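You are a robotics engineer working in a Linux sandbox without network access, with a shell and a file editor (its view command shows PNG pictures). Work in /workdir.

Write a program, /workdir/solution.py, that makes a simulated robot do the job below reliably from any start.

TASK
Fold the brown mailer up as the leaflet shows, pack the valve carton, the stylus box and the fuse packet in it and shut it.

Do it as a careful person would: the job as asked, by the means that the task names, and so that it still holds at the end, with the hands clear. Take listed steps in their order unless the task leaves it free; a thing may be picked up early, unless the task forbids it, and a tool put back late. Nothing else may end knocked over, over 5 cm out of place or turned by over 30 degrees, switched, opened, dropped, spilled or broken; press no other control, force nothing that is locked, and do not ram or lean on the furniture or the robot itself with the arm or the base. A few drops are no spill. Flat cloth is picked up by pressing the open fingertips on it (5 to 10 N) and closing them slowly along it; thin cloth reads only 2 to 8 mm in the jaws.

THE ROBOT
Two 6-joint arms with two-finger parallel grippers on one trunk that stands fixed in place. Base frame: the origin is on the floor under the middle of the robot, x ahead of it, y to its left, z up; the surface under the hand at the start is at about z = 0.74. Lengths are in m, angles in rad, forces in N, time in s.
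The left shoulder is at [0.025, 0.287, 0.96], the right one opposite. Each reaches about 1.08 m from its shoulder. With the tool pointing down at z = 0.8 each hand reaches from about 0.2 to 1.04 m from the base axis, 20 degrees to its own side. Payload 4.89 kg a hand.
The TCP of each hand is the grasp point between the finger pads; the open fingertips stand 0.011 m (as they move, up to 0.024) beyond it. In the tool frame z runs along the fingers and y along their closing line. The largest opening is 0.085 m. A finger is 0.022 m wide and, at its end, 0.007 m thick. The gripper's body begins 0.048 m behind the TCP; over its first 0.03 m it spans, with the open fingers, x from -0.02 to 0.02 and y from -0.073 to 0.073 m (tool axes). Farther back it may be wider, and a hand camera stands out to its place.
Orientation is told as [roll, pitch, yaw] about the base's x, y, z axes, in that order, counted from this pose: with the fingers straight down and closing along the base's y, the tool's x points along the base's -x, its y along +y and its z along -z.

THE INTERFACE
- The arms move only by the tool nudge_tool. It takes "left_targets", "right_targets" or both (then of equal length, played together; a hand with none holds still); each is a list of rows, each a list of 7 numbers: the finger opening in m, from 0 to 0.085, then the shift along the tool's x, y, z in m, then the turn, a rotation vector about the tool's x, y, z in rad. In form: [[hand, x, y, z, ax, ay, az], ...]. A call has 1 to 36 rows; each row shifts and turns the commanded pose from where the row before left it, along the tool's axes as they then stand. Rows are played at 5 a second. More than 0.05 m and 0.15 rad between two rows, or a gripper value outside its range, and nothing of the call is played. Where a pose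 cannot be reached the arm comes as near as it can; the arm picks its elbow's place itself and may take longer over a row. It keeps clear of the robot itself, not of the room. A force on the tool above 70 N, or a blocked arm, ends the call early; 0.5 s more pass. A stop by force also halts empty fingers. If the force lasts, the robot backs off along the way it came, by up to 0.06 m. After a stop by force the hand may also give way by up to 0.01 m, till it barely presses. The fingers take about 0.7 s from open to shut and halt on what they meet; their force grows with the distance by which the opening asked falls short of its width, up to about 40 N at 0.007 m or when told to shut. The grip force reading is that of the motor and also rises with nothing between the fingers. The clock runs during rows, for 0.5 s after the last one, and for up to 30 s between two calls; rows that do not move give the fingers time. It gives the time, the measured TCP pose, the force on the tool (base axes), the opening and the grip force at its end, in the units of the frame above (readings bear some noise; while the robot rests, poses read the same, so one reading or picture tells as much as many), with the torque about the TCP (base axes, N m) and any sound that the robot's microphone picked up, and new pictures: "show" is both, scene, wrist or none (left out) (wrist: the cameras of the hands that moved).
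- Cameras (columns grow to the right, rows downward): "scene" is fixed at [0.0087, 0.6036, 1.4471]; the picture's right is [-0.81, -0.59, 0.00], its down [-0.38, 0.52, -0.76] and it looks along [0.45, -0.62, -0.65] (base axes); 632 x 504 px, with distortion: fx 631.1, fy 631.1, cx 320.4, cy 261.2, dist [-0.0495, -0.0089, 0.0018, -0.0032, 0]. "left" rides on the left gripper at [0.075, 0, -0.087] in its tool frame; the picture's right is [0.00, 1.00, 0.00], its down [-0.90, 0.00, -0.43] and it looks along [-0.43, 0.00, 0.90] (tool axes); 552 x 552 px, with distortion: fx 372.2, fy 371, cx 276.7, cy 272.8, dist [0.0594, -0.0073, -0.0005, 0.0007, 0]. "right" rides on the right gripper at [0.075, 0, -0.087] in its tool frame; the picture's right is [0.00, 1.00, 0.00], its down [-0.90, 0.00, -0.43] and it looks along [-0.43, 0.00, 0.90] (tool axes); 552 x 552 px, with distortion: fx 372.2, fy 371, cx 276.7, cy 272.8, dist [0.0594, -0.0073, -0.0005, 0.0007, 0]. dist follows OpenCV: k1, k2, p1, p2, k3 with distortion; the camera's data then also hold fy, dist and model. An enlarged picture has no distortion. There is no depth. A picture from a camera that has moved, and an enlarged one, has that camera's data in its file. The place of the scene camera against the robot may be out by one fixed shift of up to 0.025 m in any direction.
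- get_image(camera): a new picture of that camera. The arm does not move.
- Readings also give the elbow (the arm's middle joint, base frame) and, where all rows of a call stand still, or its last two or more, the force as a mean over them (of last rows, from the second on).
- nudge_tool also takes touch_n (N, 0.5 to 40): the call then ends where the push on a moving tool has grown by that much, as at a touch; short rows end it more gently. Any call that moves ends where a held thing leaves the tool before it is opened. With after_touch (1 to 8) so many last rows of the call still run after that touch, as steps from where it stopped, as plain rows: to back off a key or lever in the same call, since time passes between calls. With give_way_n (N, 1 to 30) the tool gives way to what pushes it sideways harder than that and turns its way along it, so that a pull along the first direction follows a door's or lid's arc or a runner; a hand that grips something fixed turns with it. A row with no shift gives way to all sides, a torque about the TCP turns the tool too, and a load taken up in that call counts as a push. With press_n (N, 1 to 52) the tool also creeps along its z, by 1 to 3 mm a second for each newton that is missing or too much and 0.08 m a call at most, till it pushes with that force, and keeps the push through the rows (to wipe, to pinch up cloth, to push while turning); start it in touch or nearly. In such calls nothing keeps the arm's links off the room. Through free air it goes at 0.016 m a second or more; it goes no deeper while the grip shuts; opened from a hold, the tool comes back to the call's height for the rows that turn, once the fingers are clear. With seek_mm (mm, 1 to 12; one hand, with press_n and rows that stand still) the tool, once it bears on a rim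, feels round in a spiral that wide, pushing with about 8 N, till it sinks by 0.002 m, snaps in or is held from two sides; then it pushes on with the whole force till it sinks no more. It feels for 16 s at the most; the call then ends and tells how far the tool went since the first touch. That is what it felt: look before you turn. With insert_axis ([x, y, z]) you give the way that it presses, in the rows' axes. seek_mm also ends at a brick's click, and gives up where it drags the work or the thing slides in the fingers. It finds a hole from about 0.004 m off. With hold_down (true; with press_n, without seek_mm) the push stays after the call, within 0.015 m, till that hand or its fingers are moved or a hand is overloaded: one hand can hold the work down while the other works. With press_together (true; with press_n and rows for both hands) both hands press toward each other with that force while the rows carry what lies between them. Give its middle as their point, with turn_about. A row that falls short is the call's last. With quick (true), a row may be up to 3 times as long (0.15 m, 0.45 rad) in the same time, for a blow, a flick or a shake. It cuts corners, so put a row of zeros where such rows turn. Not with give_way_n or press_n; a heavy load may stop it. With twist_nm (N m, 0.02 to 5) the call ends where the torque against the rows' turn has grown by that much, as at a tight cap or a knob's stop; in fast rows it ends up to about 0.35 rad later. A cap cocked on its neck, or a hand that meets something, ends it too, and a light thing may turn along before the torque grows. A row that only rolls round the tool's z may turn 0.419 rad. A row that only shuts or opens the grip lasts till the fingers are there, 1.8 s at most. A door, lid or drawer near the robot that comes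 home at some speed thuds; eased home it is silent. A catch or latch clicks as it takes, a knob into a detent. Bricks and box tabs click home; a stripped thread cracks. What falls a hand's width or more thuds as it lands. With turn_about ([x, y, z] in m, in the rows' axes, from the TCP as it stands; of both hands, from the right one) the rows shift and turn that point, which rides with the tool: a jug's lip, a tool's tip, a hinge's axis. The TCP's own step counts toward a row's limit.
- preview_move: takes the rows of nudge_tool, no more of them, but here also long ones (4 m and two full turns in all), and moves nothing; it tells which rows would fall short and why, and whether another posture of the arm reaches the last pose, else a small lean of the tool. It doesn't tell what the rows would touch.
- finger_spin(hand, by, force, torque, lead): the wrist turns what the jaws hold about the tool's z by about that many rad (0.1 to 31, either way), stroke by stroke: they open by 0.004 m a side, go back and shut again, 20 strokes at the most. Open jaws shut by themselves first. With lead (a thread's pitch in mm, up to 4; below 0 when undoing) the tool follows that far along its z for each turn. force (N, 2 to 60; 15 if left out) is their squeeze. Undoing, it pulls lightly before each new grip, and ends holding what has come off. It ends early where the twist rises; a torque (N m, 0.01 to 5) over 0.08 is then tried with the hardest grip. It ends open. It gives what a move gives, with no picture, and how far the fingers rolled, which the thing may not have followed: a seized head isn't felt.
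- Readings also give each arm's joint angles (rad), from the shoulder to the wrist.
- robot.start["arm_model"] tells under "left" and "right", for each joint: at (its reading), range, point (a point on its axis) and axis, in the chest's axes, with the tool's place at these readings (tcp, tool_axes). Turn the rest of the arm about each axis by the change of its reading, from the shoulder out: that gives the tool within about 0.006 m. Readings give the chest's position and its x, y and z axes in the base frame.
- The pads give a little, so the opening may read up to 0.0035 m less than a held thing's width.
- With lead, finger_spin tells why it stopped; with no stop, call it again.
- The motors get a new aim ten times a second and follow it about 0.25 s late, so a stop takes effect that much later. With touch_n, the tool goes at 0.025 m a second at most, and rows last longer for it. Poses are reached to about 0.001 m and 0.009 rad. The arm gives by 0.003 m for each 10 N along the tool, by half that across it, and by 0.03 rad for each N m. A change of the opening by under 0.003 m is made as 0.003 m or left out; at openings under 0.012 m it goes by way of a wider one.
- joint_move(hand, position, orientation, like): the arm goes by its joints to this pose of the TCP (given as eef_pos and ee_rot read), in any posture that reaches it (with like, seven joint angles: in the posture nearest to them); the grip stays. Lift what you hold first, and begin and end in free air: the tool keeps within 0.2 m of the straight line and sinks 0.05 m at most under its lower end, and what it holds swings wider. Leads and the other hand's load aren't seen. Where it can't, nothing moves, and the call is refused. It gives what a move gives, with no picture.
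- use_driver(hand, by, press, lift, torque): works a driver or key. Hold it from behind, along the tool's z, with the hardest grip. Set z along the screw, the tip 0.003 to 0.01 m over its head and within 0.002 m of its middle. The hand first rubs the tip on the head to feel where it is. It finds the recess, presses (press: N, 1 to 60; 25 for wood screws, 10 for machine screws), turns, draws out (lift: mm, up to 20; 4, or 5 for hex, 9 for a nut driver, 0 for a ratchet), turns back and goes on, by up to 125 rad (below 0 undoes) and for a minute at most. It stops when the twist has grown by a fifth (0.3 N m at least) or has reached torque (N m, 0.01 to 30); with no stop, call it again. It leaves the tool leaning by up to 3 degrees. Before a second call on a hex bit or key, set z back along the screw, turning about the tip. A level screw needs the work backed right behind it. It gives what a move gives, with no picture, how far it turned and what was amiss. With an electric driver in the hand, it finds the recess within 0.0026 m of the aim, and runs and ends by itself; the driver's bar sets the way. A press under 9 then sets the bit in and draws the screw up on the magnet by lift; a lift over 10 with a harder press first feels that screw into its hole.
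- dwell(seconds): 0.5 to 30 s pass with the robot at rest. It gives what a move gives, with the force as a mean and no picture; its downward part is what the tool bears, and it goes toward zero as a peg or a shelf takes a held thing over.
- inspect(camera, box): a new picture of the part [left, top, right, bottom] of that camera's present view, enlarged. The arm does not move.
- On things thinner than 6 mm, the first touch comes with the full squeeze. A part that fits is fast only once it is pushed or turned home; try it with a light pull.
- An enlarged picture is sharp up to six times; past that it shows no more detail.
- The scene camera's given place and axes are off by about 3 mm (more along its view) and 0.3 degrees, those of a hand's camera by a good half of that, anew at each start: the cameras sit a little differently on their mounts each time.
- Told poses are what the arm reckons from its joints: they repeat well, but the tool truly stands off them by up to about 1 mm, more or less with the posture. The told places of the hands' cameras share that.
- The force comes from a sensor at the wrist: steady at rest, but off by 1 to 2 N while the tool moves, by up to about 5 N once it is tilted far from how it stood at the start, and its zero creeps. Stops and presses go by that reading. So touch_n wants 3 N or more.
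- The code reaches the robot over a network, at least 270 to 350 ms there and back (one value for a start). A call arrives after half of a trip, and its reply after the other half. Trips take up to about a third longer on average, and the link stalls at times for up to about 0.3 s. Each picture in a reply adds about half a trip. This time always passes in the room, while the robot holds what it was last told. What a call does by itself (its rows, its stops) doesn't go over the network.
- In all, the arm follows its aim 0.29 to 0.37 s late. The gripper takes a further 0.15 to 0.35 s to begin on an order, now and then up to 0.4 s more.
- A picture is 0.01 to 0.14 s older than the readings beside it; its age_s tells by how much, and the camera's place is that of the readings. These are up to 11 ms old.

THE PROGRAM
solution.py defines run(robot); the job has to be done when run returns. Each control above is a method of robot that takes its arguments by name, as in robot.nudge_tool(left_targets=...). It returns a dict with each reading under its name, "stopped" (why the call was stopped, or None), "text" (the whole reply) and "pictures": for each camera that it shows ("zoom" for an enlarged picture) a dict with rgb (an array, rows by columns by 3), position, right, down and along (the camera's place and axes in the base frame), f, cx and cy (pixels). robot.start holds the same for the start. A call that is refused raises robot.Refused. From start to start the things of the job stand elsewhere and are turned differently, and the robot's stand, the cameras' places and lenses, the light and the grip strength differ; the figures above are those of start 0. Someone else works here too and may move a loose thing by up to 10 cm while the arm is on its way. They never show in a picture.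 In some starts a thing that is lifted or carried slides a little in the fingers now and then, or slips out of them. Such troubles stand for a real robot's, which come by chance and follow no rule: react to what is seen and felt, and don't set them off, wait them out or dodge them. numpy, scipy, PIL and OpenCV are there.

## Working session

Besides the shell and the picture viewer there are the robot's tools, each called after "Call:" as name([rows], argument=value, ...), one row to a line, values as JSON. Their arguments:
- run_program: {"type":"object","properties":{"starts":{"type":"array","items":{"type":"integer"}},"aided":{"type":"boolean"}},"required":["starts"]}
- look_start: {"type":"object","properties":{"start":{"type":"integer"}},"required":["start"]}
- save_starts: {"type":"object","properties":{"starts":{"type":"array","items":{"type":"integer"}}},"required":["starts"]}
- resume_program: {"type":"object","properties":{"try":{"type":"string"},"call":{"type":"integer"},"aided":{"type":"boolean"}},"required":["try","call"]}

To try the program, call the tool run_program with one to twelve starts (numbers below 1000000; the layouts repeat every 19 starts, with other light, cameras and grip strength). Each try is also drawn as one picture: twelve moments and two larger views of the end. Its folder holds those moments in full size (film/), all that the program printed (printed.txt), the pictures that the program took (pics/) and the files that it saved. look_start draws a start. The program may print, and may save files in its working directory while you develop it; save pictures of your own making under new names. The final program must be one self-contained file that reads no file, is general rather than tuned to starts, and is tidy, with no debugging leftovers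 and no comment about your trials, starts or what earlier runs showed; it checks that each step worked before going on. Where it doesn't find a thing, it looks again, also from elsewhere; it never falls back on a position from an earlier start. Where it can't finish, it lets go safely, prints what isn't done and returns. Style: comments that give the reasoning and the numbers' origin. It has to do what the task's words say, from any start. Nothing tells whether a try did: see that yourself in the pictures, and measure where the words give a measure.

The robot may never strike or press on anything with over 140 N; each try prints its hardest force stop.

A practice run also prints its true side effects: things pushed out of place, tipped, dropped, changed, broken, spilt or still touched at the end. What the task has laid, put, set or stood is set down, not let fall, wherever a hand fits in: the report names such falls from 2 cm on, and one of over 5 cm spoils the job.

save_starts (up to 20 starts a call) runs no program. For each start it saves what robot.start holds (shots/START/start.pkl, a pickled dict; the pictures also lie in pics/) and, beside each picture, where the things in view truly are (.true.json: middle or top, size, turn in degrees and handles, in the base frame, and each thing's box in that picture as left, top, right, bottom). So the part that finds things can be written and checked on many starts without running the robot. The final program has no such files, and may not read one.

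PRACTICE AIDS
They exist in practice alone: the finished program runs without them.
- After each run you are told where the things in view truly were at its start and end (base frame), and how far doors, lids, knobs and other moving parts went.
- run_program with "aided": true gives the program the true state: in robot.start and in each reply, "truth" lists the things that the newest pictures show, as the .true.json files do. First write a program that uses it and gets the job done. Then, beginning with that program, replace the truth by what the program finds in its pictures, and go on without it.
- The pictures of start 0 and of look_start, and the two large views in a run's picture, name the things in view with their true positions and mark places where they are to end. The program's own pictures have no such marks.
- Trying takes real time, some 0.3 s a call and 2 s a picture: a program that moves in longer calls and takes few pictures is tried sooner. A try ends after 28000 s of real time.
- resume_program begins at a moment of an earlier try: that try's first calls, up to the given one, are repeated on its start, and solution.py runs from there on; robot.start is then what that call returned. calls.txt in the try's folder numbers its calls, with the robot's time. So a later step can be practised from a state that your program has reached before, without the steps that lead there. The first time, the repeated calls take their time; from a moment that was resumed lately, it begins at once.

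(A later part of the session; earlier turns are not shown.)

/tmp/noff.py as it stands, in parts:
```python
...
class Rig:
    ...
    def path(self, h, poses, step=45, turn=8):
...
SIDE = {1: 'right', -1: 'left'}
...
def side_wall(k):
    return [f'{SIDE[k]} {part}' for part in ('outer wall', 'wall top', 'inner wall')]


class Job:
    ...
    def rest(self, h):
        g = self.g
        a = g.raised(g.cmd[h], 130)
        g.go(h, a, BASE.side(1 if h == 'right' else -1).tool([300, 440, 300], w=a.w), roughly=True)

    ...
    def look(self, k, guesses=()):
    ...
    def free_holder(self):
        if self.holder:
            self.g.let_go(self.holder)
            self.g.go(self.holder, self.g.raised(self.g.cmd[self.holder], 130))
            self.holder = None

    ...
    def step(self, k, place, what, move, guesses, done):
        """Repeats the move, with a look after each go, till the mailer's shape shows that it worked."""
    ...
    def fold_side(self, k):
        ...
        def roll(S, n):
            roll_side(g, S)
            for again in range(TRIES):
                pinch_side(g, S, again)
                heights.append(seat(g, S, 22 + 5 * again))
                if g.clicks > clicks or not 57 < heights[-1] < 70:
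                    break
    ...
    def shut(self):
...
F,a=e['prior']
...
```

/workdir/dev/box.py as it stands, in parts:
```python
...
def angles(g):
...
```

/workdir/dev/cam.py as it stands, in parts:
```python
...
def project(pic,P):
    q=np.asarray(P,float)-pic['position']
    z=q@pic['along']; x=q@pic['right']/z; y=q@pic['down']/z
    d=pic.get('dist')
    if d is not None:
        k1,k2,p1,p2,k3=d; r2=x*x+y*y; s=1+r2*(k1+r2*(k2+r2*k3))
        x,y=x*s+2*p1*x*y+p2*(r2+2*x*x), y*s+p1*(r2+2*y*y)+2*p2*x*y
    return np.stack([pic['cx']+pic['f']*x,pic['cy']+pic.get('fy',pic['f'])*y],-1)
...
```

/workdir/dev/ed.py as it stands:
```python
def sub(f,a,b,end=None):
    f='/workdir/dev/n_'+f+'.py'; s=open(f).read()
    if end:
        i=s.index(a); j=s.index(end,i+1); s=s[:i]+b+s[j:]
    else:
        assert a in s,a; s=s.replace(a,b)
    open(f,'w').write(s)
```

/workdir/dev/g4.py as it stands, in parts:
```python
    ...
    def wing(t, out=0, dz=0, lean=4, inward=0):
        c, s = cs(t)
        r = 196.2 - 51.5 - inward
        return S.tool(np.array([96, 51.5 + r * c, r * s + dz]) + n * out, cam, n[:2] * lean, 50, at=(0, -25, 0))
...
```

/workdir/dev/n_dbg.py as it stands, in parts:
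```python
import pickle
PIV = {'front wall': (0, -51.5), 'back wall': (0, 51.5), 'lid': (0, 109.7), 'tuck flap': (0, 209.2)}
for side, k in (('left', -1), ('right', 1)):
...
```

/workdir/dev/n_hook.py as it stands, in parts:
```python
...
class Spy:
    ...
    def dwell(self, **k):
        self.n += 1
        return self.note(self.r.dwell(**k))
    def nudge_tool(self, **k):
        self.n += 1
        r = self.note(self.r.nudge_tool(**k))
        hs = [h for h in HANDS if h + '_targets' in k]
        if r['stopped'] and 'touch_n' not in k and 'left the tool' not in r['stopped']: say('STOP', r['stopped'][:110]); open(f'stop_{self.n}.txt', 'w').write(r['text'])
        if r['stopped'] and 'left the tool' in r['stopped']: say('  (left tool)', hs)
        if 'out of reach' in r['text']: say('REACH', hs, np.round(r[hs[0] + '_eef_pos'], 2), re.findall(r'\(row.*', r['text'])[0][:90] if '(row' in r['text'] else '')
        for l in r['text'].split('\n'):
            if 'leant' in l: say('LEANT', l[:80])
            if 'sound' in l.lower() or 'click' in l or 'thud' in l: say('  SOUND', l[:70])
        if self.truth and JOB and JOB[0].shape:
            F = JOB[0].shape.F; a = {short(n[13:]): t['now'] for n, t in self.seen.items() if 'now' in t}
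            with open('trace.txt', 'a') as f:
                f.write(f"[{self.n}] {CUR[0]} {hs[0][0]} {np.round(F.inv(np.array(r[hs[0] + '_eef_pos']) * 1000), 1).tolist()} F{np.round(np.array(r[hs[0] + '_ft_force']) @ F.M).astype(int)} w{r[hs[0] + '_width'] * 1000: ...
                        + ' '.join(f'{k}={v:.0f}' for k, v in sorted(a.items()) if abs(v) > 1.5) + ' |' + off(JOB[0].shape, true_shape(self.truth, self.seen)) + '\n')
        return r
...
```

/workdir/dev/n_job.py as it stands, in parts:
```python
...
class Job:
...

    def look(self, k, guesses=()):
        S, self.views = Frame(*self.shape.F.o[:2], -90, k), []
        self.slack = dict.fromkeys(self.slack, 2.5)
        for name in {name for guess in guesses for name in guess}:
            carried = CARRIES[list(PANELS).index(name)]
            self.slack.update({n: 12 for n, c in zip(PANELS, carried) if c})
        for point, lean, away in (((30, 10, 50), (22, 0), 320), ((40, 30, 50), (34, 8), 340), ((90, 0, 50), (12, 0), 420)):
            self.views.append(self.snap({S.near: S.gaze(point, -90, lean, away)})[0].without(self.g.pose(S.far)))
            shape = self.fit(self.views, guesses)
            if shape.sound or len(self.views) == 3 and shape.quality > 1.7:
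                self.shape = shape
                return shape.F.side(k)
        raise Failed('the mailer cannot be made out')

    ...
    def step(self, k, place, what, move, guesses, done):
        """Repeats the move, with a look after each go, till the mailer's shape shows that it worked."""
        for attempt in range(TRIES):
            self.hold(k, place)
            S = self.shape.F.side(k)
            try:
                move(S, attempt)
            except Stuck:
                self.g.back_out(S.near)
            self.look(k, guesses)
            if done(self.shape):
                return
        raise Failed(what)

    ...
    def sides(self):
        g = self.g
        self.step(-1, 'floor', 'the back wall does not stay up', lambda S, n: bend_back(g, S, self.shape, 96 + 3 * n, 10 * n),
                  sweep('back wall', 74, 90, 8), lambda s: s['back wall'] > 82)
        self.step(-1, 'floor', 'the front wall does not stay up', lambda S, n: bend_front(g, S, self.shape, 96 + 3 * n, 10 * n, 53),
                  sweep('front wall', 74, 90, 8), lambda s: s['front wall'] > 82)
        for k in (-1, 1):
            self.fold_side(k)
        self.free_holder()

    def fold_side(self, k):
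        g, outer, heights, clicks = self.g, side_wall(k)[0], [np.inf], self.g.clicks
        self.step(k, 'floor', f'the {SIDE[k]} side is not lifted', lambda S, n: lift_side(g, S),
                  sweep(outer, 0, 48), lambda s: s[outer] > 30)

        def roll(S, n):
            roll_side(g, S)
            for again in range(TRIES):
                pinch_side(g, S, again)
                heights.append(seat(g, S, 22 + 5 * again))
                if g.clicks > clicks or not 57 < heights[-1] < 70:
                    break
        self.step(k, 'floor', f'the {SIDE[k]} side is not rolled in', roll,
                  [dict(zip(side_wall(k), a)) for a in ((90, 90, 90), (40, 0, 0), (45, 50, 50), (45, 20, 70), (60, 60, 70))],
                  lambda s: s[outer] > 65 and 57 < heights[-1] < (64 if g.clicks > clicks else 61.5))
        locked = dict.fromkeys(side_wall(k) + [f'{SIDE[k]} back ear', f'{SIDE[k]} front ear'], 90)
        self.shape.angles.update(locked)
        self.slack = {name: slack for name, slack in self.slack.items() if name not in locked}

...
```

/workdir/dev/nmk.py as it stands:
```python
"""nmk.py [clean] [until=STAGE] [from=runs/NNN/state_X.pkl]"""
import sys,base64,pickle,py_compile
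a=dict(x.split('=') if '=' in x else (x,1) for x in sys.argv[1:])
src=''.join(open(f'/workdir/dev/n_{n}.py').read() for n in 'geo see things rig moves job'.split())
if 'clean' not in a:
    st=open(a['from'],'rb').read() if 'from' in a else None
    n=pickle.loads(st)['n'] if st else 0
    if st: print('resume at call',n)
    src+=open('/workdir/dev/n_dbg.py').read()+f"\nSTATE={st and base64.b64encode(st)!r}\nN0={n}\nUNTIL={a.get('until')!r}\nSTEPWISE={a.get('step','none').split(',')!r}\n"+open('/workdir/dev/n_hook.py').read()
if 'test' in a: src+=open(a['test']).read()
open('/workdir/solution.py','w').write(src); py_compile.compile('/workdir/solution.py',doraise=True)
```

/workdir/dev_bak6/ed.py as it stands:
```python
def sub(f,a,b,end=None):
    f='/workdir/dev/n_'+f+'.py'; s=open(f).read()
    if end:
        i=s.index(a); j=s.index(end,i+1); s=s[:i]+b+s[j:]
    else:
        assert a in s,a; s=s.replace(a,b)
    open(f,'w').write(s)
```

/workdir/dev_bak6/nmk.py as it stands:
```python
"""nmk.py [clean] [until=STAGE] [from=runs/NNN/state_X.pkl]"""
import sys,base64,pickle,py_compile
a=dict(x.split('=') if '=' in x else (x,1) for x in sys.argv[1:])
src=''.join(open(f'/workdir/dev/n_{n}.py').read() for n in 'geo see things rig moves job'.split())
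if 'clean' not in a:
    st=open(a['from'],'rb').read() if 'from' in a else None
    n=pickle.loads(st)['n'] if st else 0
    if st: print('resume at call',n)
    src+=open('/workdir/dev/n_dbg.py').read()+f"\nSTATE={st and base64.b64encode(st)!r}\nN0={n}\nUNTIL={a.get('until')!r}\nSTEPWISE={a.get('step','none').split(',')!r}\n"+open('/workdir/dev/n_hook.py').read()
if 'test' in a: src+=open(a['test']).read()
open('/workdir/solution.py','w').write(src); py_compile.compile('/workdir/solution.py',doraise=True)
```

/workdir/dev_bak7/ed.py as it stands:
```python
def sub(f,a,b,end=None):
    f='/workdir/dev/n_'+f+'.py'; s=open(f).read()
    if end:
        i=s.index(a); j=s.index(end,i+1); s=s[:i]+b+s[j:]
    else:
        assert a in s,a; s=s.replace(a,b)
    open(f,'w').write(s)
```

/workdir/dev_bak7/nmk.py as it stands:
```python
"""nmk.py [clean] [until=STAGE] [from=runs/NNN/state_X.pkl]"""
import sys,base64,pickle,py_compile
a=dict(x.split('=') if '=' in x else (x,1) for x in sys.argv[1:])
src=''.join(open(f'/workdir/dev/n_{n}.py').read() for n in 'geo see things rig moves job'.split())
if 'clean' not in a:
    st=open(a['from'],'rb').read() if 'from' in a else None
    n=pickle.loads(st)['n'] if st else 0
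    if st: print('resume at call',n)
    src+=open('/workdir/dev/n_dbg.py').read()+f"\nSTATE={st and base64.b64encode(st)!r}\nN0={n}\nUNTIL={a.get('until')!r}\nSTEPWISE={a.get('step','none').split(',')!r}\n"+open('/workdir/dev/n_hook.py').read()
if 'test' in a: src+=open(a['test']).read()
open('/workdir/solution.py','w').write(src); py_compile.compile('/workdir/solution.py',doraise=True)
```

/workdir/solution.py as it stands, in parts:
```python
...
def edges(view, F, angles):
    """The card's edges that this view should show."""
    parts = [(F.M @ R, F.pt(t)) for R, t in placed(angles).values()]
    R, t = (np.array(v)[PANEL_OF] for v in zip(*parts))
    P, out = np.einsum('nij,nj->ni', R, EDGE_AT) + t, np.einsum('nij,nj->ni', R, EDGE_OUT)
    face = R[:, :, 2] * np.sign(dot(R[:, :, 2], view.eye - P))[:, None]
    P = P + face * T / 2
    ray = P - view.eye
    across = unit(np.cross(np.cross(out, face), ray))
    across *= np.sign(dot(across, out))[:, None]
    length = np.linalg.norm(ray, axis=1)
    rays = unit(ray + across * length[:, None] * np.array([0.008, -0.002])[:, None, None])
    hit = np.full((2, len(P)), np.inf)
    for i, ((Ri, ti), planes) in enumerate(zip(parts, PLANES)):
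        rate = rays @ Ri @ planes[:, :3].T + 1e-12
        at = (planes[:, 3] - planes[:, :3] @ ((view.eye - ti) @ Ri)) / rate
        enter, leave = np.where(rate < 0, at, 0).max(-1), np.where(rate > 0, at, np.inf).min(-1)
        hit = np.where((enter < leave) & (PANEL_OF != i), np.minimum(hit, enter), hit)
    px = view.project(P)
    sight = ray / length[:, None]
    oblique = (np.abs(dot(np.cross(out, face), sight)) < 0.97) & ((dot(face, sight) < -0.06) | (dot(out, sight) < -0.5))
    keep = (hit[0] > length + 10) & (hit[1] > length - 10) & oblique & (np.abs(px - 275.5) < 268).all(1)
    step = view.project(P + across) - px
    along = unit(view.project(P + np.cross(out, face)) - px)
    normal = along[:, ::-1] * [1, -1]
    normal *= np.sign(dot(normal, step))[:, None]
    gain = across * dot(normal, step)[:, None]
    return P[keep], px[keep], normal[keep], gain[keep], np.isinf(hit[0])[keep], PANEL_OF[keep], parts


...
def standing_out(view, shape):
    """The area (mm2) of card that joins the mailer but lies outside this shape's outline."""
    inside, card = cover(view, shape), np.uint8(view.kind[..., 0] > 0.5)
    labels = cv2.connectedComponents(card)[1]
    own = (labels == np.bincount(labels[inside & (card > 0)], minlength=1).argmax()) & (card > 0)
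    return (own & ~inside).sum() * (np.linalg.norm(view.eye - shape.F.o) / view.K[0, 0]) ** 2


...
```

View /tmp/a.png

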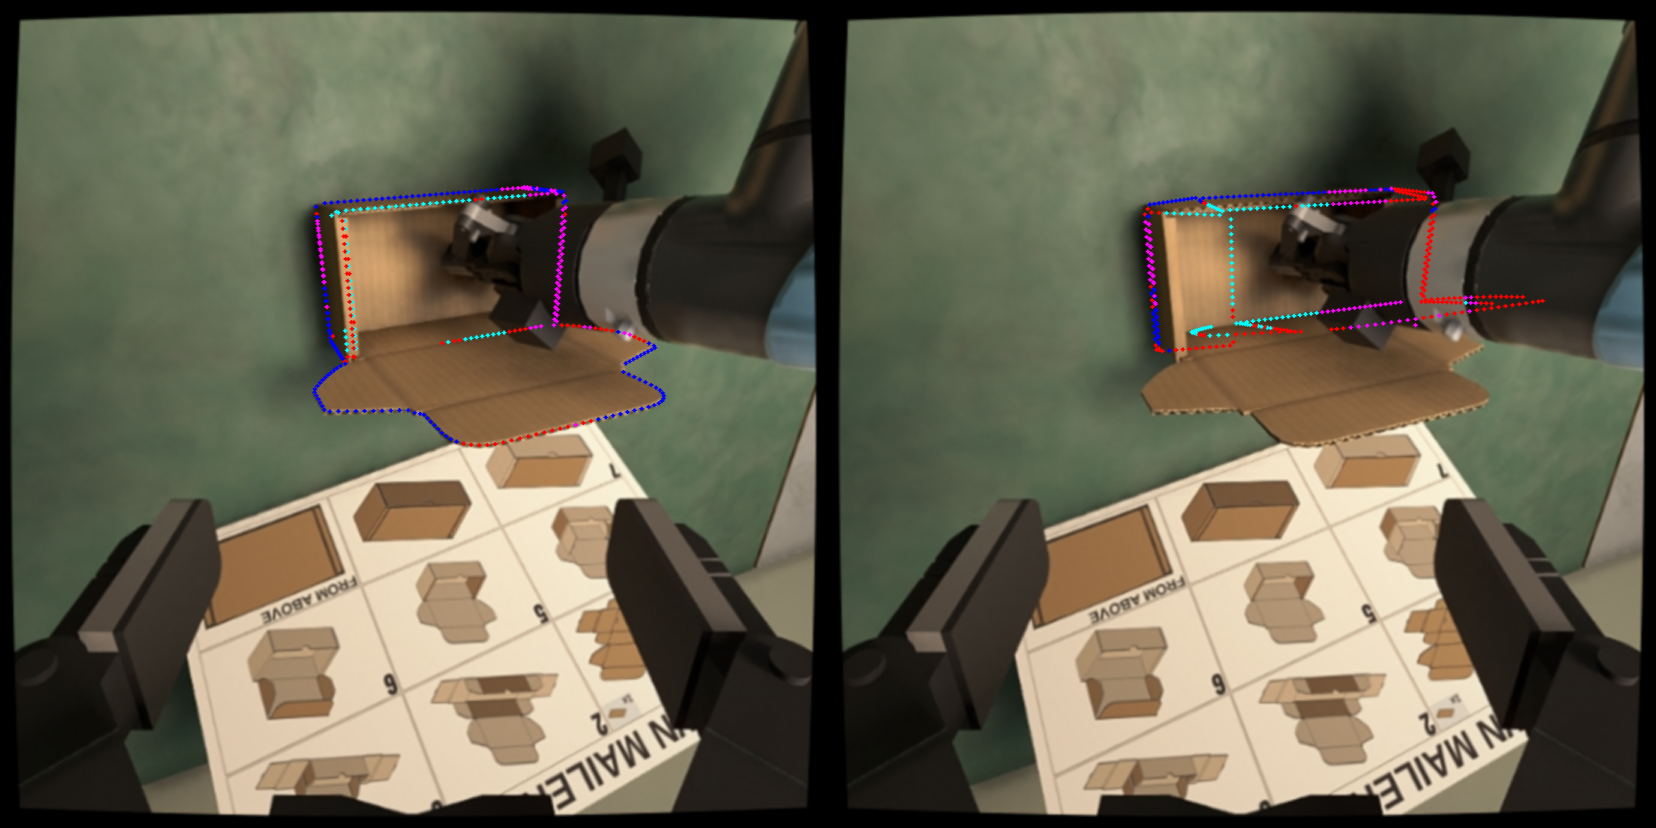

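```bash
cd /workdir; python - <<'E'
import sys; sys.path.insert(0,'/workdir/dev')
from ed import sub
sub('job',"def look(self, k, guesses=()):","def look(self, k, guesses=(), expected=lambda shape: True):")
sub('job',"            if shape.sound or len(self.views) == 3 and shape.quality > 1.7:\n",
"""            plausible = shape.sound and expected(shape) and np.linalg.norm(shape.F.o - self.shape.F.o) < 15
            if plausible or len(self.views) == 3 and shape.quality > 1.7:
""")
sub('job',"            self.look(k, guesses)\n            if done","            self.look(k, guesses, done)\n            if done")
sub('job',"""        self.step(k, 'floor', f'the {SIDE[k]} side is not rolled in', roll,""","""
        def rolled(shape):
            return 57 < heights[-1] < 64 if g.clicks > clicks else 57 < heights[-1] < 61.5 and shape[outer] > 65
        self.step(k, 'floor', f'the {SIDE[k]} side is not rolled in', roll,
                  [dict(zip(side_wall(k), a)) for a in ((90, 93, 86), (40, 0, 0), (45, 50, 50), (45, 20, 70), (60, 60, 70))], rolled)
""","        locked = ")
sub('job',"""            self.fold_side(k)
        self.free_holder()
""","""            self.fold_side(k)
        self.free_holder()
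        self.rest('right')
        self.look(-1)
""")
sub('hook',"if r['stopped'] and 'touch_n' not in k and 'left the tool' not in r['stopped']:","if r['stopped'] and ('touch_n' not in k or 'its limit' in r['stopped']) and 'left the tool' not in r['stopped']:")
E
python dev/nmk.py; head -5 runs/062_start81/calls.txt; grep -il "70 N" runs/062_start81/* 2>/dev/null; grep -n "stop" runs/062_start81/calls.txt | head
```

```text
1 1.2 s nudge_tool
2 3.8 s nudge_tool
3 7.1 s nudge_tool
4 15.4 s nudge_tool
5 19.5 s nudge_tool
```

```bash
cd /workdir; rm -rf dev_bak8; cp -r dev dev_bak8
cat > dev/n_geo.py <<'E'
"""Folds the brown mailer, packs the valve carton, the stylus box and the fuse packet in it, and shuts it.

The order is the leaflet's: back and front wall up, the four ears in, both sides rolled over the ears till their
tabs click, the contents, the tuck flap and the lid's wings, and last the lid. One hand holds the mailer down while
the other folds.

Folded card springs back. A crease yields from about 15 degrees on and keeps some 0.6 of what it is bent beyond
that, a little more the longer it is held. So a panel that has to stand square by itself is bent to 150 or more.

The mailer is found by fitting a model of its hinged panels to the edges in the hand cameras' pictures. That gives
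its place and the angle of every crease, and each fold is checked in that way before the next one begins.

Lengths are in mm and angles in degrees; they are converted where they meet the robot's interface.
"""
import re

import cv2
import numpy as np
from scipy.optimize import least_squares
from scipy.spatial.transform import Rotation as Rot

EX, EY, EZ = np.eye(3)
R0 = np.diag([-1.0, 1.0, -1.0])  # the tool's axes at roll = pitch = yaw = 0
HANDS = ('left', 'right')
TABLE = 740.0  # the table's nominal height; moves that end on it feel for the rest
T = 2.7  # the card's thickness


class Failed(Exception):
    """A step that cannot be finished; the text says which."""


class Stuck(Exception):
    """A move that met something unexpected, or missed what it should have met."""


# ---------------------------------------------------------------- poses and frames

def rot(axis, deg):
    return Rot.from_rotvec(np.radians(deg) * np.asarray(axis, float)).as_matrix()


def cs(deg):
    return np.cos(np.radians(deg)), np.sin(np.radians(deg))


def wrap(deg, period=360):
    return (deg + period / 2) % period - period / 2


def unit(v):
    return v / np.maximum(np.linalg.norm(v, axis=-1, keepdims=True), 1e-9)


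def dot(a, b):
    return (a * b).sum(-1)


def reach(w):
    """How far the fingertips stand beyond the TCP at opening w: 11 when open, 24 when shut.

    Each finger swings on a link of 57.5, which at full opening spans 37 sideways and 44 along the tool.
    """
    y = 37 - (85 - w) / 2
    return 11 + np.sqrt(57.5 ** 2 - y * y) - 44


def attitude(twist, lean):
    """The axes of a hand that points down, turned about the vertical and then leant toward +x and +y."""
    return Rot.from_rotvec([-lean[1], lean[0], 0], degrees=True).as_matrix() @ rot(EZ, twist) @ R0


def twist_lean(R):
    """The inverse of attitude."""
    up = -R[:, 2]
    lean = unit(up[:2]) * np.degrees(np.arctan2(np.hypot(*up[:2]), up[2]))
    spin = Rot.from_rotvec([lean[1], -lean[0], 0], degrees=True).as_matrix() @ R @ R0
    return np.degrees(np.arctan2(spin[1, 0], spin[0, 0])), lean


class Pose:
    """A hand's TCP and axes in the base frame, and its opening."""

    def __init__(self, p, R, w):
        self.p, self.R, self.w = np.asarray(p, float), R, w

    def moved(self, d=0, w=None):
        return Pose(self.p + d, self.R, self.w if w is None else w)

    @property
    def tips(self):
        return self.p + self.R[:, 2] * reach(self.w)


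class Frame:
    """A frame on the table. At yaw -90 its Y points away from the robot and its X to the robot's right.

    With k = -1 its X is mirrored, so that one description of a move serves both hands:
    the near hand is the one on the +X side, the far hand the other.
    """

    def __init__(self, x, y, yaw, k=1):
        self.o, self.yaw, self.k = np.array([x, y, TABLE], float), yaw, k
        self.M = rot(EZ, yaw) @ np.diag([k, 1.0, 1.0])
        self.near, self.far = ('right', 'left')[::k]

    def side(self, k):
        return Frame(*self.o[:2], self.yaw, k)

    def pt(self, p):
        return self.o + np.asarray(p, float) @ self.M.T

    def inv(self, P):
        return (np.asarray(P) - self.o) @ self.M

    def tool(self, p, cam=-90, lean=(0, 0), w=0.0, at=(0, 0, 0)):
        """The pose that puts the middle of the fingertips, shifted by `at` in the tool's axes, on p.

        cam is the bearing in which the hand's camera stands out; lean tilts the hand's body toward +X and +Y.
        """
        R = attitude(cam + 180, lean)
        tcp = np.asarray(p, float) - R @ (np.asarray(at, float) + [0, 0, reach(w)])
        return Pose(self.pt(tcp), self.M @ R @ np.diag([1.0, self.k, 1.0]), w)

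    def gaze(self, p, cam=-90, lean=(0, 0), away=320):
        """The pose that shows p, that far beyond the fingertips, in the part of the picture above the fingers."""
        return self.tool(p, cam, lean, 85, at=(-23, 0, away))


# ---------------------------------------------------------------- the mailer

def mirrored(outline, kx, ky=1):
    return [(kx * x, ky * y) for x, y in outline]


def whole(half):
    return half + mirrored(half, -1)[::-1]


# The die-cut blank, measured lying flat, from the middle of its floor with Y toward the lid.
# Each panel: its parent, a point on the crease between them, the axis about which it folds inward, its outline.
EAR = [(85, 55), (127.3, 55), (131.3, 59.3), (131.3, 92.3), (106, 106), (85, 107.5)]
WING = [(77, 112), (85, 112.7), (93, 116), (101, 121.5), (110, 131), (118, 141), (126, 153.5), (126, 185), (77, 203.3)]
FLAP = [(73, 209.2), (73, 240), (71.3, 248.4), (66.5, 255.5), (59.4, 260.3), (51, 262)]
PANELS = {
    'floor': (None, None, None, whole([(88.2, -51.5), (88.2, 51.5)])),
    'front wall': ('floor', (0, -51.5), -EX, whole([(85, -109.7), (85, -51.5)])),
    'back wall': ('floor', (0, 51.5), EX, whole([(85, 51.5), (85, 109.7)])),
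    'lid': ('back wall', (0, 109.7), EX, whole([(77, 109.7), (77, 209.2)])),
    'tuck flap': ('lid', (0, 209.2), EX, whole(FLAP)),
}
PANELS.update({
    f'{side} {name}': (parent, (k * x, 0), -k * EY, mirrored(outline, k))
    for side, k in (('left', -1), ('right', 1))
    for name, parent, x, outline in (
        ('front ear', 'front wall', 85, mirrored(EAR, 1, -1)),
        ('back ear', 'back wall', 85, EAR),
        ('outer wall', 'floor', 88.2, [(88.2, -53.5), (146.4, -53.5), (146.4, 53.5), (88.2, 53.5)]),
        ('wall top', side + ' outer wall', 146.4, [(146.4, -49.8), (153.2, -49.5), (153.2, 49.5), (146.4, 49.8)]),
        ('inner wall', side + ' wall top', 153.2, [(153.2, -49.5), (209, -46.4), (209, 46.4), (153.2, 49.5)]),
        ('lid wing', 'lid', 77, WING))
})
CREASES = list(PANELS)[1:]  # a crease goes by the name of the panel that it carries


def carries(crease, panel):
    """Whether folding this crease moves that panel."""
    return panel is not None and (panel == crease or carries(crease, PANELS[panel][0]))


def placed(angles):
    """Each panel's turn and shift, from the flat blank to the mailer with its creases at these angles."""
    out = {'floor': (np.eye(3), EZ * T / 2)}
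    for name in CREASES:
        parent, point, axis, _ = PANELS[name]
        (Rp, tp), R, p = out[parent], rot(axis, angles.get(name, 0.0)), np.array([*point, 0.0])
        out[name] = (Rp @ R, tp + Rp @ (p - R @ p))
    return out


def on(angles, name, x, y, z=0.0):
    """Where this point of the flat blank comes to lie; z = -T / 2 is on the panel's outside."""
    R, t = placed(angles)[name]
    return R @ np.array([x, y, z], float) + t


def facing(angles, name):
    """The normal of the panel's outside."""
    return -placed(angles)[name][0][:, 2]


class Shape:
    """Where the mailer lies and how far each crease is folded."""

    def __init__(self, F, angles):
        self.F, self.angles = F, {name: angles.get(name, 0.0) for name in CREASES}

    def __getitem__(self, name):
        return self.angles[name]

E
cat > dev/n_see.py <<'E'

# ---------------------------------------------------------------- seeing the mailer

def ramp(value, start, width):
    return np.clip((value - start) / width, 0, 1)


class View:
    """A hand camera's picture without its distortion; kind holds how much each pixel looks like card and table."""

    def __init__(self, pic, hand):
        self.hand = hand
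        self.K = np.array([[pic['f'], 0, pic['cx']], [0, pic['fy'], pic['cy']], [0, 0, 1]])
        self.told = np.array(pic['position']) * 1000, np.array([pic['right'], pic['down'], pic['along']])
        self.rgb = cv2.GaussianBlur(cv2.undistort(np.float32(pic['rgb']), self.K, np.array(pic['dist'])), (0, 0), 0.7)
        # Ratios of colours do not change with the light's strength. The card is redder than green by over a tenth,
        # the green table is not. Red that nears clipping is made up for, and under 28 counts a colour is only grain.
        r, g, b = np.moveaxis(self.rgb + 2, -1, 0)
        warm = np.log(r / g) + 0.3 * ramp(r, 215, 35)
        card = ramp(warm, 0.05, 0.08) * ramp(np.log(r / b), 0.1, 0.08) * ramp(r, 28, 8)
        table = ramp(warm, 0.1, -0.06) * ramp(np.log(g / b), 0.04, 0.06) * ramp(g, 28, 8)
        self.kind = np.dstack([card, table]).astype(np.float32)
        self.mount(np.zeros(6))

    def mount(self, error):
        """Corrects the camera's told place by a shift along its own axes and a turn."""
        eye, axes = self.told
        self.eye, self.axes = eye + error[:3] @ axes, rot(error[3:], 1).T @ axes
        return self

    def without(self, hand):
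        """Blanks out the other hand: balls of its girth along its axis, from the fingers to the wrist."""
        for back, radius in ((-10, 20), (20, 35), (70, 66), (120, 55), (170, 50), (220, 55), (270, 65)):
            ball = hand.p - hand.R[:, 2] * back
            depth = (ball - self.eye) @ self.axes[2]
            if depth > 2 * radius:
                middle = np.int32(self.project(ball)).tolist()
                cv2.circle(self.kind, middle, int(radius * self.K[0, 0] / depth), (0, 0), -1)
        return self

    def project(self, P):
        q = (P - self.eye) @ self.axes.T @ self.K.T
        return q[..., :2] / np.maximum(q[..., 2:], 1)

    def ground(self, px, z=TABLE):
        """The point at height z that this pixel shows."""
        ray = np.concatenate([px, np.ones_like(px[..., :1])], -1) @ np.linalg.inv(self.K).T @ self.axes
        return self.eye + ray * (z - self.eye[2]) / np.minimum(ray[..., 2:], -0.05)


def sample(image, px):
    return cv2.remap(image, np.float32(px), None, cv2.INTER_LINEAR)


def outline_points():
    """Points every 5 mm round each panel (panel, place, outward normal), and each panel's bounding planes."""
    points, planes = [], []
    for i, (_, _, _, outline) in enumerate(PANELS.values()):
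        V = np.c_[outline, np.zeros(len(outline))]
        planes.append([(*EZ, T / 2), (*-EZ, T / 2)])
        for a, b in zip(V, np.roll(V, -1, 0)):
            out = unit(np.cross(b - a, EZ))
            out *= np.sign(out @ (a - V.mean(0)))
            planes[-1].append((*out, out @ a))
            n = round(np.linalg.norm(b - a) / 5)
            points += [(i, *(a + (b - a) * (j + 0.5) / n), *out) for j in range(n)]
    points = np.array(points)
    return points[:, 0].astype(int), points[:, 1:4], points[:, 4:], [np.array(p) for p in planes]


PANEL_OF, EDGE_AT, EDGE_OUT, PLANES = outline_points()
CARRIES = np.array([[carries(crease, panel) for panel in PANELS] for crease in PANELS])
# The table keeps the floor's own creases from folding outward; the others can.
LOWEST = np.array([-2 if PANELS[name][0] == 'floor' else -60 for name in CREASES])


def edges(view, F, angles):
    """The points of the card's edges that this view should show.

    For each: its place, its pixel, the edge's normal in the picture, the pixels that it moves along that normal
    per mm in space, whether the table lies behind it (skyline), and its panel. Last, where the panels lie.
    """
    parts = [(F.M @ R, F.pt(t)) for R, t in placed(angles).values()]
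    R, t = (np.array(v)[PANEL_OF] for v in zip(*parts))
    P, out = np.einsum('nij,nj->ni', R, EDGE_AT) + t, np.einsum('nij,nj->ni', R, EDGE_OUT)
    face = R[:, :, 2] * np.sign(dot(R[:, :, 2], view.eye - P))[:, None]
    P = P + face * T / 2
    ray = P - view.eye
    across = unit(np.cross(np.cross(out, face), ray))
    across *= np.sign(dot(across, out))[:, None]
    length = np.linalg.norm(ray, axis=1)
    # One ray is cast 3 px outside the edge and one just inside it. An edge shows where the first meets no panel
    # till well behind it, and the second none before it.
    rays = unit(ray + across * length[:, None] * np.array([0.008, -0.002])[:, None, None])
    hit = np.full((2, len(P)), np.inf)
    for i, ((Ri, ti), planes) in enumerate(zip(parts, PLANES)):
        rate = rays @ Ri @ planes[:, :3].T + 1e-12
        at = (planes[:, 3] - planes[:, :3] @ ((view.eye - ti) @ Ri)) / rate
        enter, leave = np.where(rate < 0, at, 0).max(-1), np.where(rate > 0, at, np.inf).min(-1)
        hit = np.where((enter < leave) & (PANEL_OF != i), np.minimum(hit, enter), hit)
    px = view.project(P)
    sight = ray / length[:, None]
    # Edges that are seen end on or lie within 8 px of the picture's border tell nothing.
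    oblique = np.abs(dot(np.cross(out, face), sight)) < 0.97
    oblique &= (dot(face, sight) < -0.06) | (dot(out, sight) < -0.5)
    keep = (hit[0] > length + 10) & (hit[1] > length - 10) & oblique & (np.abs(px - 275.5) < 268).all(1)
    step = view.project(P + across) - px
    along = unit(view.project(P + np.cross(out, face)) - px)
    normal = along[:, ::-1] * [1, -1]
    normal *= np.sign(dot(normal, step))[:, None]
    gain = across * dot(normal, step)[:, None]
    return P[keep], px[keep], normal[keep], gain[keep], np.isinf(hit[0])[keep], PANEL_OF[keep], parts


def match(view, px, normal, skyline, span):
    """How far (px, up to span) along its normal each edge is really seen, whether it is, and whether it could be.

    An edge is a crest of contrast with card 3 px inside it and, 3 px outside, what the model expects there.
    """
    u = np.arange(-span - 3, span + 4.0)
    at = px[:, None] + normal[:, None] * u[:, None]
    rgb, kind = sample(view.rgb, at), sample(view.kind, at)
    # Grain grows with the root of the brightness.
    contrast = np.abs(rgb[:, 2:] - rgb[:, :-2]).sum(-1) / np.sqrt(rgb[:, 1:-1].sum(-1) + 30)
    beyond = np.where(skyline[:, None], kind[:, 6:, 1], kind[:, 6:, 0])
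    peak = contrast[:, 2:-2]
    crest = (peak >= contrast[:, 1:-3]) & (peak >= contrast[:, 3:-1])
    score = crest * np.minimum(peak, 5) * kind[:, :-6, 0] * beyond * (1 - 0.5 * (u[3:-3] / span) ** 2)
    j, n = score.argmax(1), np.arange(len(px))
    a, b, c = (contrast[n, j + d] for d in (1, 2, 3))
    shift = u[j + 3] + np.clip(0.5 * (c - a) / np.maximum(2 * b - a - c, 1e-6), -0.5, 0.5)
    clear = np.minimum(kind[:, span].sum(1), kind[:, span + 6].sum(1)) > 0.6
    # Card against card needs twice the contrast, since shadows and the flutes make such lines too.
    return shift, score[n, j] > np.where(skyline, 0.5, 1.0), clear


def refine(views, guess, slack, spans=(12, 12, 8, 5, 3, 3, 2), error=None):
    """Fits the shape to the edges by Gauss-Newton steps, seeking them within ever fewer pixels.

    slack tells how far each crease may be from the guess. With error, the spread of the camera's six mounting
    errors, these are fitted too. The result's score ranks rival fits, and its quality is the number of edge
    points found for each one that is missed.
    """
    start = np.r_[guess.F.o[:2], guess.F.yaw, [guess[n] for n in CREASES], np.zeros(6)]
    sigma = np.r_[20, 20, 10, [slack.get(n, 0.3) for n in CREASES], np.full(6, 1e-4) if error is None else error]
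    s = start.copy()
    for span in spans:
        shape = Shape(Frame(*s[:3]), dict(zip(CREASES, s[3:])))
        H, b = np.diag(sigma ** -2), (start - s) / sigma ** 2
        shape.found, shape.missed = np.zeros((2, len(PANELS)))
        for view in views:
            if error is not None:
                view.mount(s[-6:])
            P, px, normal, gain, skyline, panel, parts = edges(view, shape.F, shape.angles)
            if not len(P):
                continue
            shift, found, clear = match(view, px, normal, skyline, span)

            def turn(axis, point):
                return np.radians(dot(gain, np.cross(axis, P - point)))
            J = [gain[:, 0], gain[:, 1], turn(EZ, shape.F.o)]
            for i, name in enumerate(CREASES, 1):
                (R, t), (_, point, axis, _) = parts[i], PANELS[name]
                J.append(turn(R @ axis, R @ [*point, 0] + t) * CARRIES[i, panel])
            J = np.array(J + [-gain @ a for a in view.axes] + [-turn(a, view.eye) for a in view.axes])
            weight = found * np.where(skyline, 1, 0.3) / (1 + (shift / (0.35 * span)) ** 2)
            H, b = H + J * weight @ J.T, b + J @ (weight * shift)
            np.add.at(shape.found, panel, found)
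            np.add.at(shape.missed, panel, clear & ~found)
        s += np.linalg.solve(H, b)
        s[3:-6] = np.maximum(s[3:-6], LOWEST)
    shape.F, shape.angles, shape.error = Frame(*s[:3]), dict(zip(CREASES, s[3:])), s[-6:]
    # The panels that have just been moved decide between rivals; the many points of the rest would drown them.
    shape.score = (shape.found - shape.missed) @ [1 if slack.get(name, 0) > 5 else 0.2 for name in PANELS]
    # A wrong fit misses about as many points as it finds. The floor of 28 makes a sound one need 70 points.
    shape.quality = shape.found.sum() / max(28, shape.missed.sum())
    shape.sound = shape.quality > 2.5
    return shape


def search(views, guess, span, turn):
    """The shift (up to span) and turn of this shape that best put card inside its outline and table outside.

    Steps of 10 mm and 5 degrees come near enough for refine to take over.
    """
    steps = np.arange(-span, span + 1, 10)
    shifts = np.stack(np.meshgrid(steps, steps, 0), -1).reshape(-1, 1, 3)
    best = (-np.inf, guess.F)
    for yaw in guess.F.yaw + np.arange(-turn, turn + 1, 5):
        F, total = Frame(*guess.F.o[:2], yaw), np.zeros(len(shifts))
        for view in views:
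            P, _, _, gain, skyline, _, _ = edges(view, F, guess.angles)
            P, out = P[skyline][::3], 9 * unit(gain[skyline][::3])
            if len(P):
                inside, outside = (sample(view.kind, view.project(P + d + shifts)) for d in (-out, out))
                total += (inside[..., 0] * outside[..., 1]).sum(1)
        best = max(best, (total.max(), Frame(*(F.o + shifts[total.argmax(), 0])[:2], yaw)), key=lambda c: c[0])
    return Shape(best[1], guess.angles)


def cover(view, shape):
    """The pixels that the mailer covers, with 3 px to spare."""
    mask = np.zeros(view.rgb.shape[:2], np.uint8)
    for name, (R, t) in placed(shape.angles).items():
        corners = np.array([(x, y, z) for x, y in PANELS[name][3] for z in (-T, T)]) @ R.T + t
        cv2.fillConvexPoly(mask, cv2.convexHull(np.int32(view.project(shape.F.pt(corners)).round())), 1)
    return cv2.dilate(mask, np.ones((7, 7))) > 0


def standing_out(view, shape):
    """The area (mm2) of card that joins the mailer but lies outside this shape's outline."""
    inside, card = cover(view, shape), np.uint8(view.kind[..., 0] > 0.5)
    labels = cv2.connectedComponents(card)[1]
    own = (labels == np.bincount(labels[inside & (card > 0)], minlength=1).argmax()) & (card > 0)
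    return (own & ~inside).sum() * (np.linalg.norm(view.eye - shape.F.o) / view.K[0, 0]) ** 2


def lid_step(view, S, lid):
    """The contrast across the line where a lid at this angle would have its edge: lit top against shaded wing."""
    def brightness(x, z):
        line = [on({'back wall': 90, 'lid': lid}, 'lid', x, y, z) for y in range(165, 205, 2)]
        return sample(view.rgb, view.project(S.pt([line]))).sum(-1) + 1
    return abs(np.median(np.log(brightness(72, -T / 2) / brightness(77 + T / 2, 2.5))))

E
cat > dev/n_things.py <<'E'

# ---------------------------------------------------------------- seeing the items and the room

SIZES = {'valve carton': (72, 24, 24), 'stylus box': (52, 36, 18), 'fuse packet': (46, 38, 17)}  # as measured
CUBE = np.array([(x, y, z) for x in (-0.5, 0.5) for y in (-0.5, 0.5) for z in (0, 1)])
COMPASS = np.array(cs(np.arange(0, 360, 15)))
# The table as far as the arms reach, every 5 mm.
GRID = np.stack(np.meshgrid(np.arange(100, 1100, 5), np.arange(-700, 700, 5), TABLE, indexing='ij'), -1)[:, :, 0]


class Item:
    """A small box on the table; size is its length, width and height as it lies."""

    def __init__(self, x, y, yaw, size):
        self.at, self.yaw, self.size = np.array([x, y]), wrap(yaw, 180), size

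    def frame(self):
        """Its long side lies along this frame's Y, as it will in the mailer."""
        return Frame(*self.at, self.yaw - 90)


def tint(view, name, yellow=0.38):
    """The pixels of this item's colour: the stylus box is blue, the fuse packet red and the valve carton yellow.

    Brown card loses about as much from red to green as from green to blue; red loses more in the first step and
    yellow more in the second. Deep shadow has no telling colour.
    """
    r, g, b = np.log(np.moveaxis(view.rgb + 4, -1, 0))
    if name == 'stylus box':
        return (b - g > 0.04) & (b - r > 0.15)
    if name == 'fuse packet':
        return (r - g > 0.25) & (r - g > 2 * (g - b))
    return (g - b - 1.2 * (r - g) > yellow) & (r - g > -0.02) & (r > np.log(45))


def spot_item(views, name, shape):
    """The box of this size and colour that best explains a patch lying on the table, or None.

    A box fits where its outline reaches as far as the patch in every direction, within 2.2 mm.
    """
    a, b, c = SIZES[name]
    best, least = None, 2.2
    for view in views:
        seed = tint(view, name)
        # The valve carton's shaded sides look like card, so card away from the mailer counts toward its patch.
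        mask = (seed | (view.kind[..., 0] > 0.5)) & ~cover(view, shape) if name == 'valve carton' else seed
        mask = cv2.morphologyEx(np.uint8(mask), cv2.MORPH_CLOSE, np.ones((3, 3)))
        mask = cv2.morphologyEx(mask, cv2.MORPH_OPEN, np.ones((3, 3)))
        _, labels, stats, middles = cv2.connectedComponentsWithStats(mask)
        for i in np.flatnonzero(stats[1:, 4] > 200) + 1:
            patch, middle = labels == i, view.ground(middles[i], TABLE + c / 2)
            scale = (middle - view.eye) @ view.axes[2] / view.K[0, 0]
            if not 0.5 * b * c < stats[i, 4] * scale ** 2 < 3 * a * b or seed[patch].mean() < 0.1:
                continue
            # Without table round it, the patch is a drawing on the leaflet or a part of the robot.
            ring = cv2.dilate(np.uint8(patch), np.ones((13, 13))) > cv2.dilate(np.uint8(patch), np.ones((7, 7)))
            if view.kind[ring, 1].mean() < 0.35:
                continue
            extent = (np.argwhere(patch)[:, ::-1] @ COMPASS).max(0)
            # After a slip it may lie on a narrow face, but that is believed only where it fits clearly better.
            for size, doubt in (((a, b, c), 0), ((a, c, b), 0.6), ((b, c, a), 0.6)):
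                def misfit(s):
                    gap = (view.project(Frame(*s).pt(CUBE * size)) @ COMPASS).max(0) - extent
                    return (gap - np.clip(gap.mean(), -1.5, 1.5)) * scale  # blur swells or shrinks a patch evenly
                for yaw in (0, 60, 120):
                    fit = least_squares(misfit, [*middle[:2], yaw], diff_step=1e-4, max_nfev=30)
                    error = np.sqrt(np.mean(fit.fun ** 2)) + doubt
                    if error < least:
                        best, least = Item(*fit.x, size), error
    return best


def spot_near(view, name, F, bounds, yellow=0.38):
    """The low and high corner (mailer frame) of the patch of this item's colour within these bounds, or None.

    This serves in and beside the mailer, where a wall may hide half of the item; 250 px are a third of the smallest.
    """
    mask = cv2.morphologyEx(np.uint8(tint(view, name, yellow)), cv2.MORPH_OPEN, np.ones((2, 2)))
    px = np.argwhere(mask)
    q = F.inv(view.ground(px[:, ::-1].astype(float), TABLE + T + SIZES[name][2]))[:, :2]
    patch = cv2.connectedComponents(cv2.dilate(mask, np.ones((9, 9))))[1][tuple(px.T)]
    within = (np.abs(q) < bounds).all(1)
    q = q[within & (patch == np.bincount(patch[within], minlength=1).argmax())]
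    return np.percentile(q, [1, 99], axis=0) if len(q) > 250 else None


def map_room(views, blank, items):
    """How far each grid point is from anything but bare table, the blank and the items; and the leaflet's points.

    A point is table if any view shows it green. The leaflet is the large bright patch beyond the blank (over
    400 points, a hand's area) that no view shows green.
    """
    green, paper = np.zeros((2, *GRID.shape[:2]), bool)
    for view in views:
        r, g, b = np.moveaxis(sample(view.rgb, view.project(GRID)), -1, 0)
        known = sample(np.uint8(cover(view, blank)), view.project(GRID)) > 0
        green |= known | (g > r) & (g > 1.1 * b) & (r < 230) & (g > 35)
        paper |= (r >= g) & (r > 130)
    for item in items:
        green |= np.linalg.norm(GRID[..., :2] - item.at, axis=-1) < 55
    paper = cv2.morphologyEx(np.uint8(paper & ~green), cv2.MORPH_CLOSE, np.ones((3, 3)))
    paper = cv2.morphologyEx(paper, cv2.MORPH_OPEN, np.ones((5, 5)))
    ahead = (GRID[..., 0] > blank.F.o[0] + 100) & (np.abs(GRID[..., 1]) < 420)
    _, labels, stats, _ = cv2.connectedComponentsWithStats(paper * np.uint8(ahead))
    leaflet = np.isin(labels, np.flatnonzero(stats[1:, 4] > 400) + 1)
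    green = cv2.morphologyEx(np.uint8(green), cv2.MORPH_CLOSE, np.ones((5, 5))) & ~leaflet
    return 5 * cv2.distanceTransform(np.pad(green, 1), cv2.DIST_L2, 5)[1:-1, 1:-1], GRID[leaflet]

E
cat > dev/n_rig.py <<'E'

# ---------------------------------------------------------------- the arms

class Rig:
    """Drives the hands by poses in the base frame.

    cmd is the pose that each hand was last sent to, trail the way that it has come since its last look, and
    clicks the count of clicks heard. A pose that is repeated in a path gives the arm (0.3 s late) or the fingers
    (about 1 s) time to arrive, at 0.2 s a row.
    """

    def __init__(self, robot):
        self.robot, self.last, self.clicks = robot, robot.start, 0
        self.cmd = {h: self.pose(h) for h in HANDS}
        self.trail = {h: [] for h in HANDS}

    def width(self, h):
        return self.last[h + '_width'] * 1000

    def pose(self, h):
        R = Rot.from_euler('xyz', self.last[h + '_ee_rot']).as_matrix() @ R0
        return Pose(np.array(self.last[h + '_eef_pos']) * 1000, R, float(np.clip(self.width(h), 0, 85)))

    def force(self, h):
        return np.array(self.last.get(h + '_mean force', self.last[h + '_ft_force']))

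    def resync(self, h):
        self.cmd[h] = self.pose(h).moved(w=self.cmd[h].w)

    def path(self, h, poses, step=45, turn=8):
        """Steps through the poses, within a row's limits of 50 mm and 8.6 degrees.

        Blending twist and lean, not taking the shortest turn, keeps the wrist from winding up to its stop.
        """
        out, a = [], self.cmd[h]
        for b in poses:
            (ta, la), (tb, lb) = twist_lean(a.R), twist_lean(b.R)
            swing = np.hypot(tb - ta, np.linalg.norm(lb - la))
            n = int(max(1, np.ceil(np.linalg.norm(b.p - a.p) / step), np.ceil(swing / turn)))
            for u in np.arange(1, n + 1) / n:
                out.append(Pose(a.p + (b.p - a.p) * u, attitude(ta + (tb - ta) * u, la + (lb - la) * u), b.w))
            a = b
        return out

    def rows(self, h, path):
        rows, a = [], self.cmd[h]
        for b in path:
            turn = Rot.from_matrix(a.R.T @ b.R).as_rotvec()
            rows.append([float(v) for v in (b.w / 1000, *(a.R.T @ (b.p - a.p) / 1000), *turn)])
            a = b
        return rows

    def play(self, paths, carrying=False, roughly=False, show='none', **options):
        """Plays the hands' paths together, 36 rows a call. True if a touch that was asked for ended them.

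        Any other stop raises Stuck, and so does ending over 5 mm short of the aim, unless roughly will do.
        """
        n = max(map(len, paths.values()))
        paths = {h: p + p[-1:] * (n - len(p)) for h, p in paths.items()}
        for i in range(0, n, 36):
            targets = {h + '_targets': self.rows(h, p[i:i + 36]) for h, p in paths.items()}
            self.last = self.robot.nudge_tool(**targets, show=show if i + 36 >= n else 'none', **options)
            stop = self.last['stopped']
            self.clicks += bool(re.search('heard:.*click', self.last['text']))
            row = re.search(r'row (\d+)', stop or '')
            done = min(n, i + (36 if not stop else int(row[1]) - 1 if row else 0))
            short = False
            for h, p in paths.items():
                self.trail[h] += p[i:done]
                self.cmd[h] = p[min(done, n - 1) if stop else done - 1]
                beyond = h + ' hand out of reach' in self.last['text']
                short |= beyond and np.linalg.norm(self.pose(h).p - self.cmd[h].p) > 5
                if stop or beyond or 'press_n' in options:
                    self.resync(h)
            if short and not stop and not roughly:
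                raise Stuck('a place is out of reach')
            if stop and 'left the tool' in stop and not carrying:
                # Card that slides from between the fingers as it is folded is no loss.
                rest = {h: self.path(h, p[done:done + 1]) + p[done + 1:] for h, p in paths.items()}
                return self.play(rest, carrying, roughly, show, **options)
            if stop and ('touch_n' not in options or 'left the tool' in stop):
                raise Stuck(stop)
            if stop:
                return True
        return False

    def go(self, h, *poses, step=45, turn=8, **options):
        return self.play({h: self.path(h, poses, step, turn)}, **options)

    @staticmethod
    def raised(pose, z):
        """The pose, lifted if need be till its fingertips are z over the table."""
        return pose.moved(EZ * max(0, TABLE + z - pose.tips[2]))

    def over(self, h, pose, z, *then, **options):
        """Up till the fingertips are z over the table, across, and down to the pose."""
        return self.go(h, self.raised(self.cmd[h], z), self.raised(pose, z), pose, *then, **options)

    def touch(self, h, pose, newton=5, **options):
        """Goes toward the pose at 10 mm/s till something is felt; gives the height that was left."""
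        self.go(h, pose, step=2, touch_n=newton, **options)
        return self.pose(h).p[2] - pose.p[2]

    def hold_down(self, h, newton):
        """Presses straight down, and keeps pressing while the other hand works."""
        a = self.cmd[h]
        self.play({h: [a] * 6}, press_n=newton, insert_axis=[float(v) for v in a.R.T @ -EZ], hold_down=True)

    def let_go(self, h):
        """Lifts the hand off what it bears on; fingers that are apart open a little more."""
        self.resync(h)
        a = self.cmd[h].moved(w=min(85, self.cmd[h].w + 10 * (self.cmd[h].w > 0)))
        self.play({h: [a.moved(EZ * z) for z in (0, 10, 20, 25, 25)]}, roughly=True)
        self.resync(h)

    def back_out(self, h):
        """The way that the hand came in is the one way known to be open."""
        try:
            if self.trail[h]:
                self.go(h, *self.trail[h][::-1], roughly=True)
        except Stuck:
            self.let_go(h)

    def wait(self, seconds):
        for left in range(seconds, 0, -30):
            self.last = self.robot.dwell(seconds=min(left, 30))

E
grep -n "g.press\|\.press(" dev/n_*.py
```

```text
dev/n_job.py:294:                g.press(S.far, 36, hold_down=True)
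```

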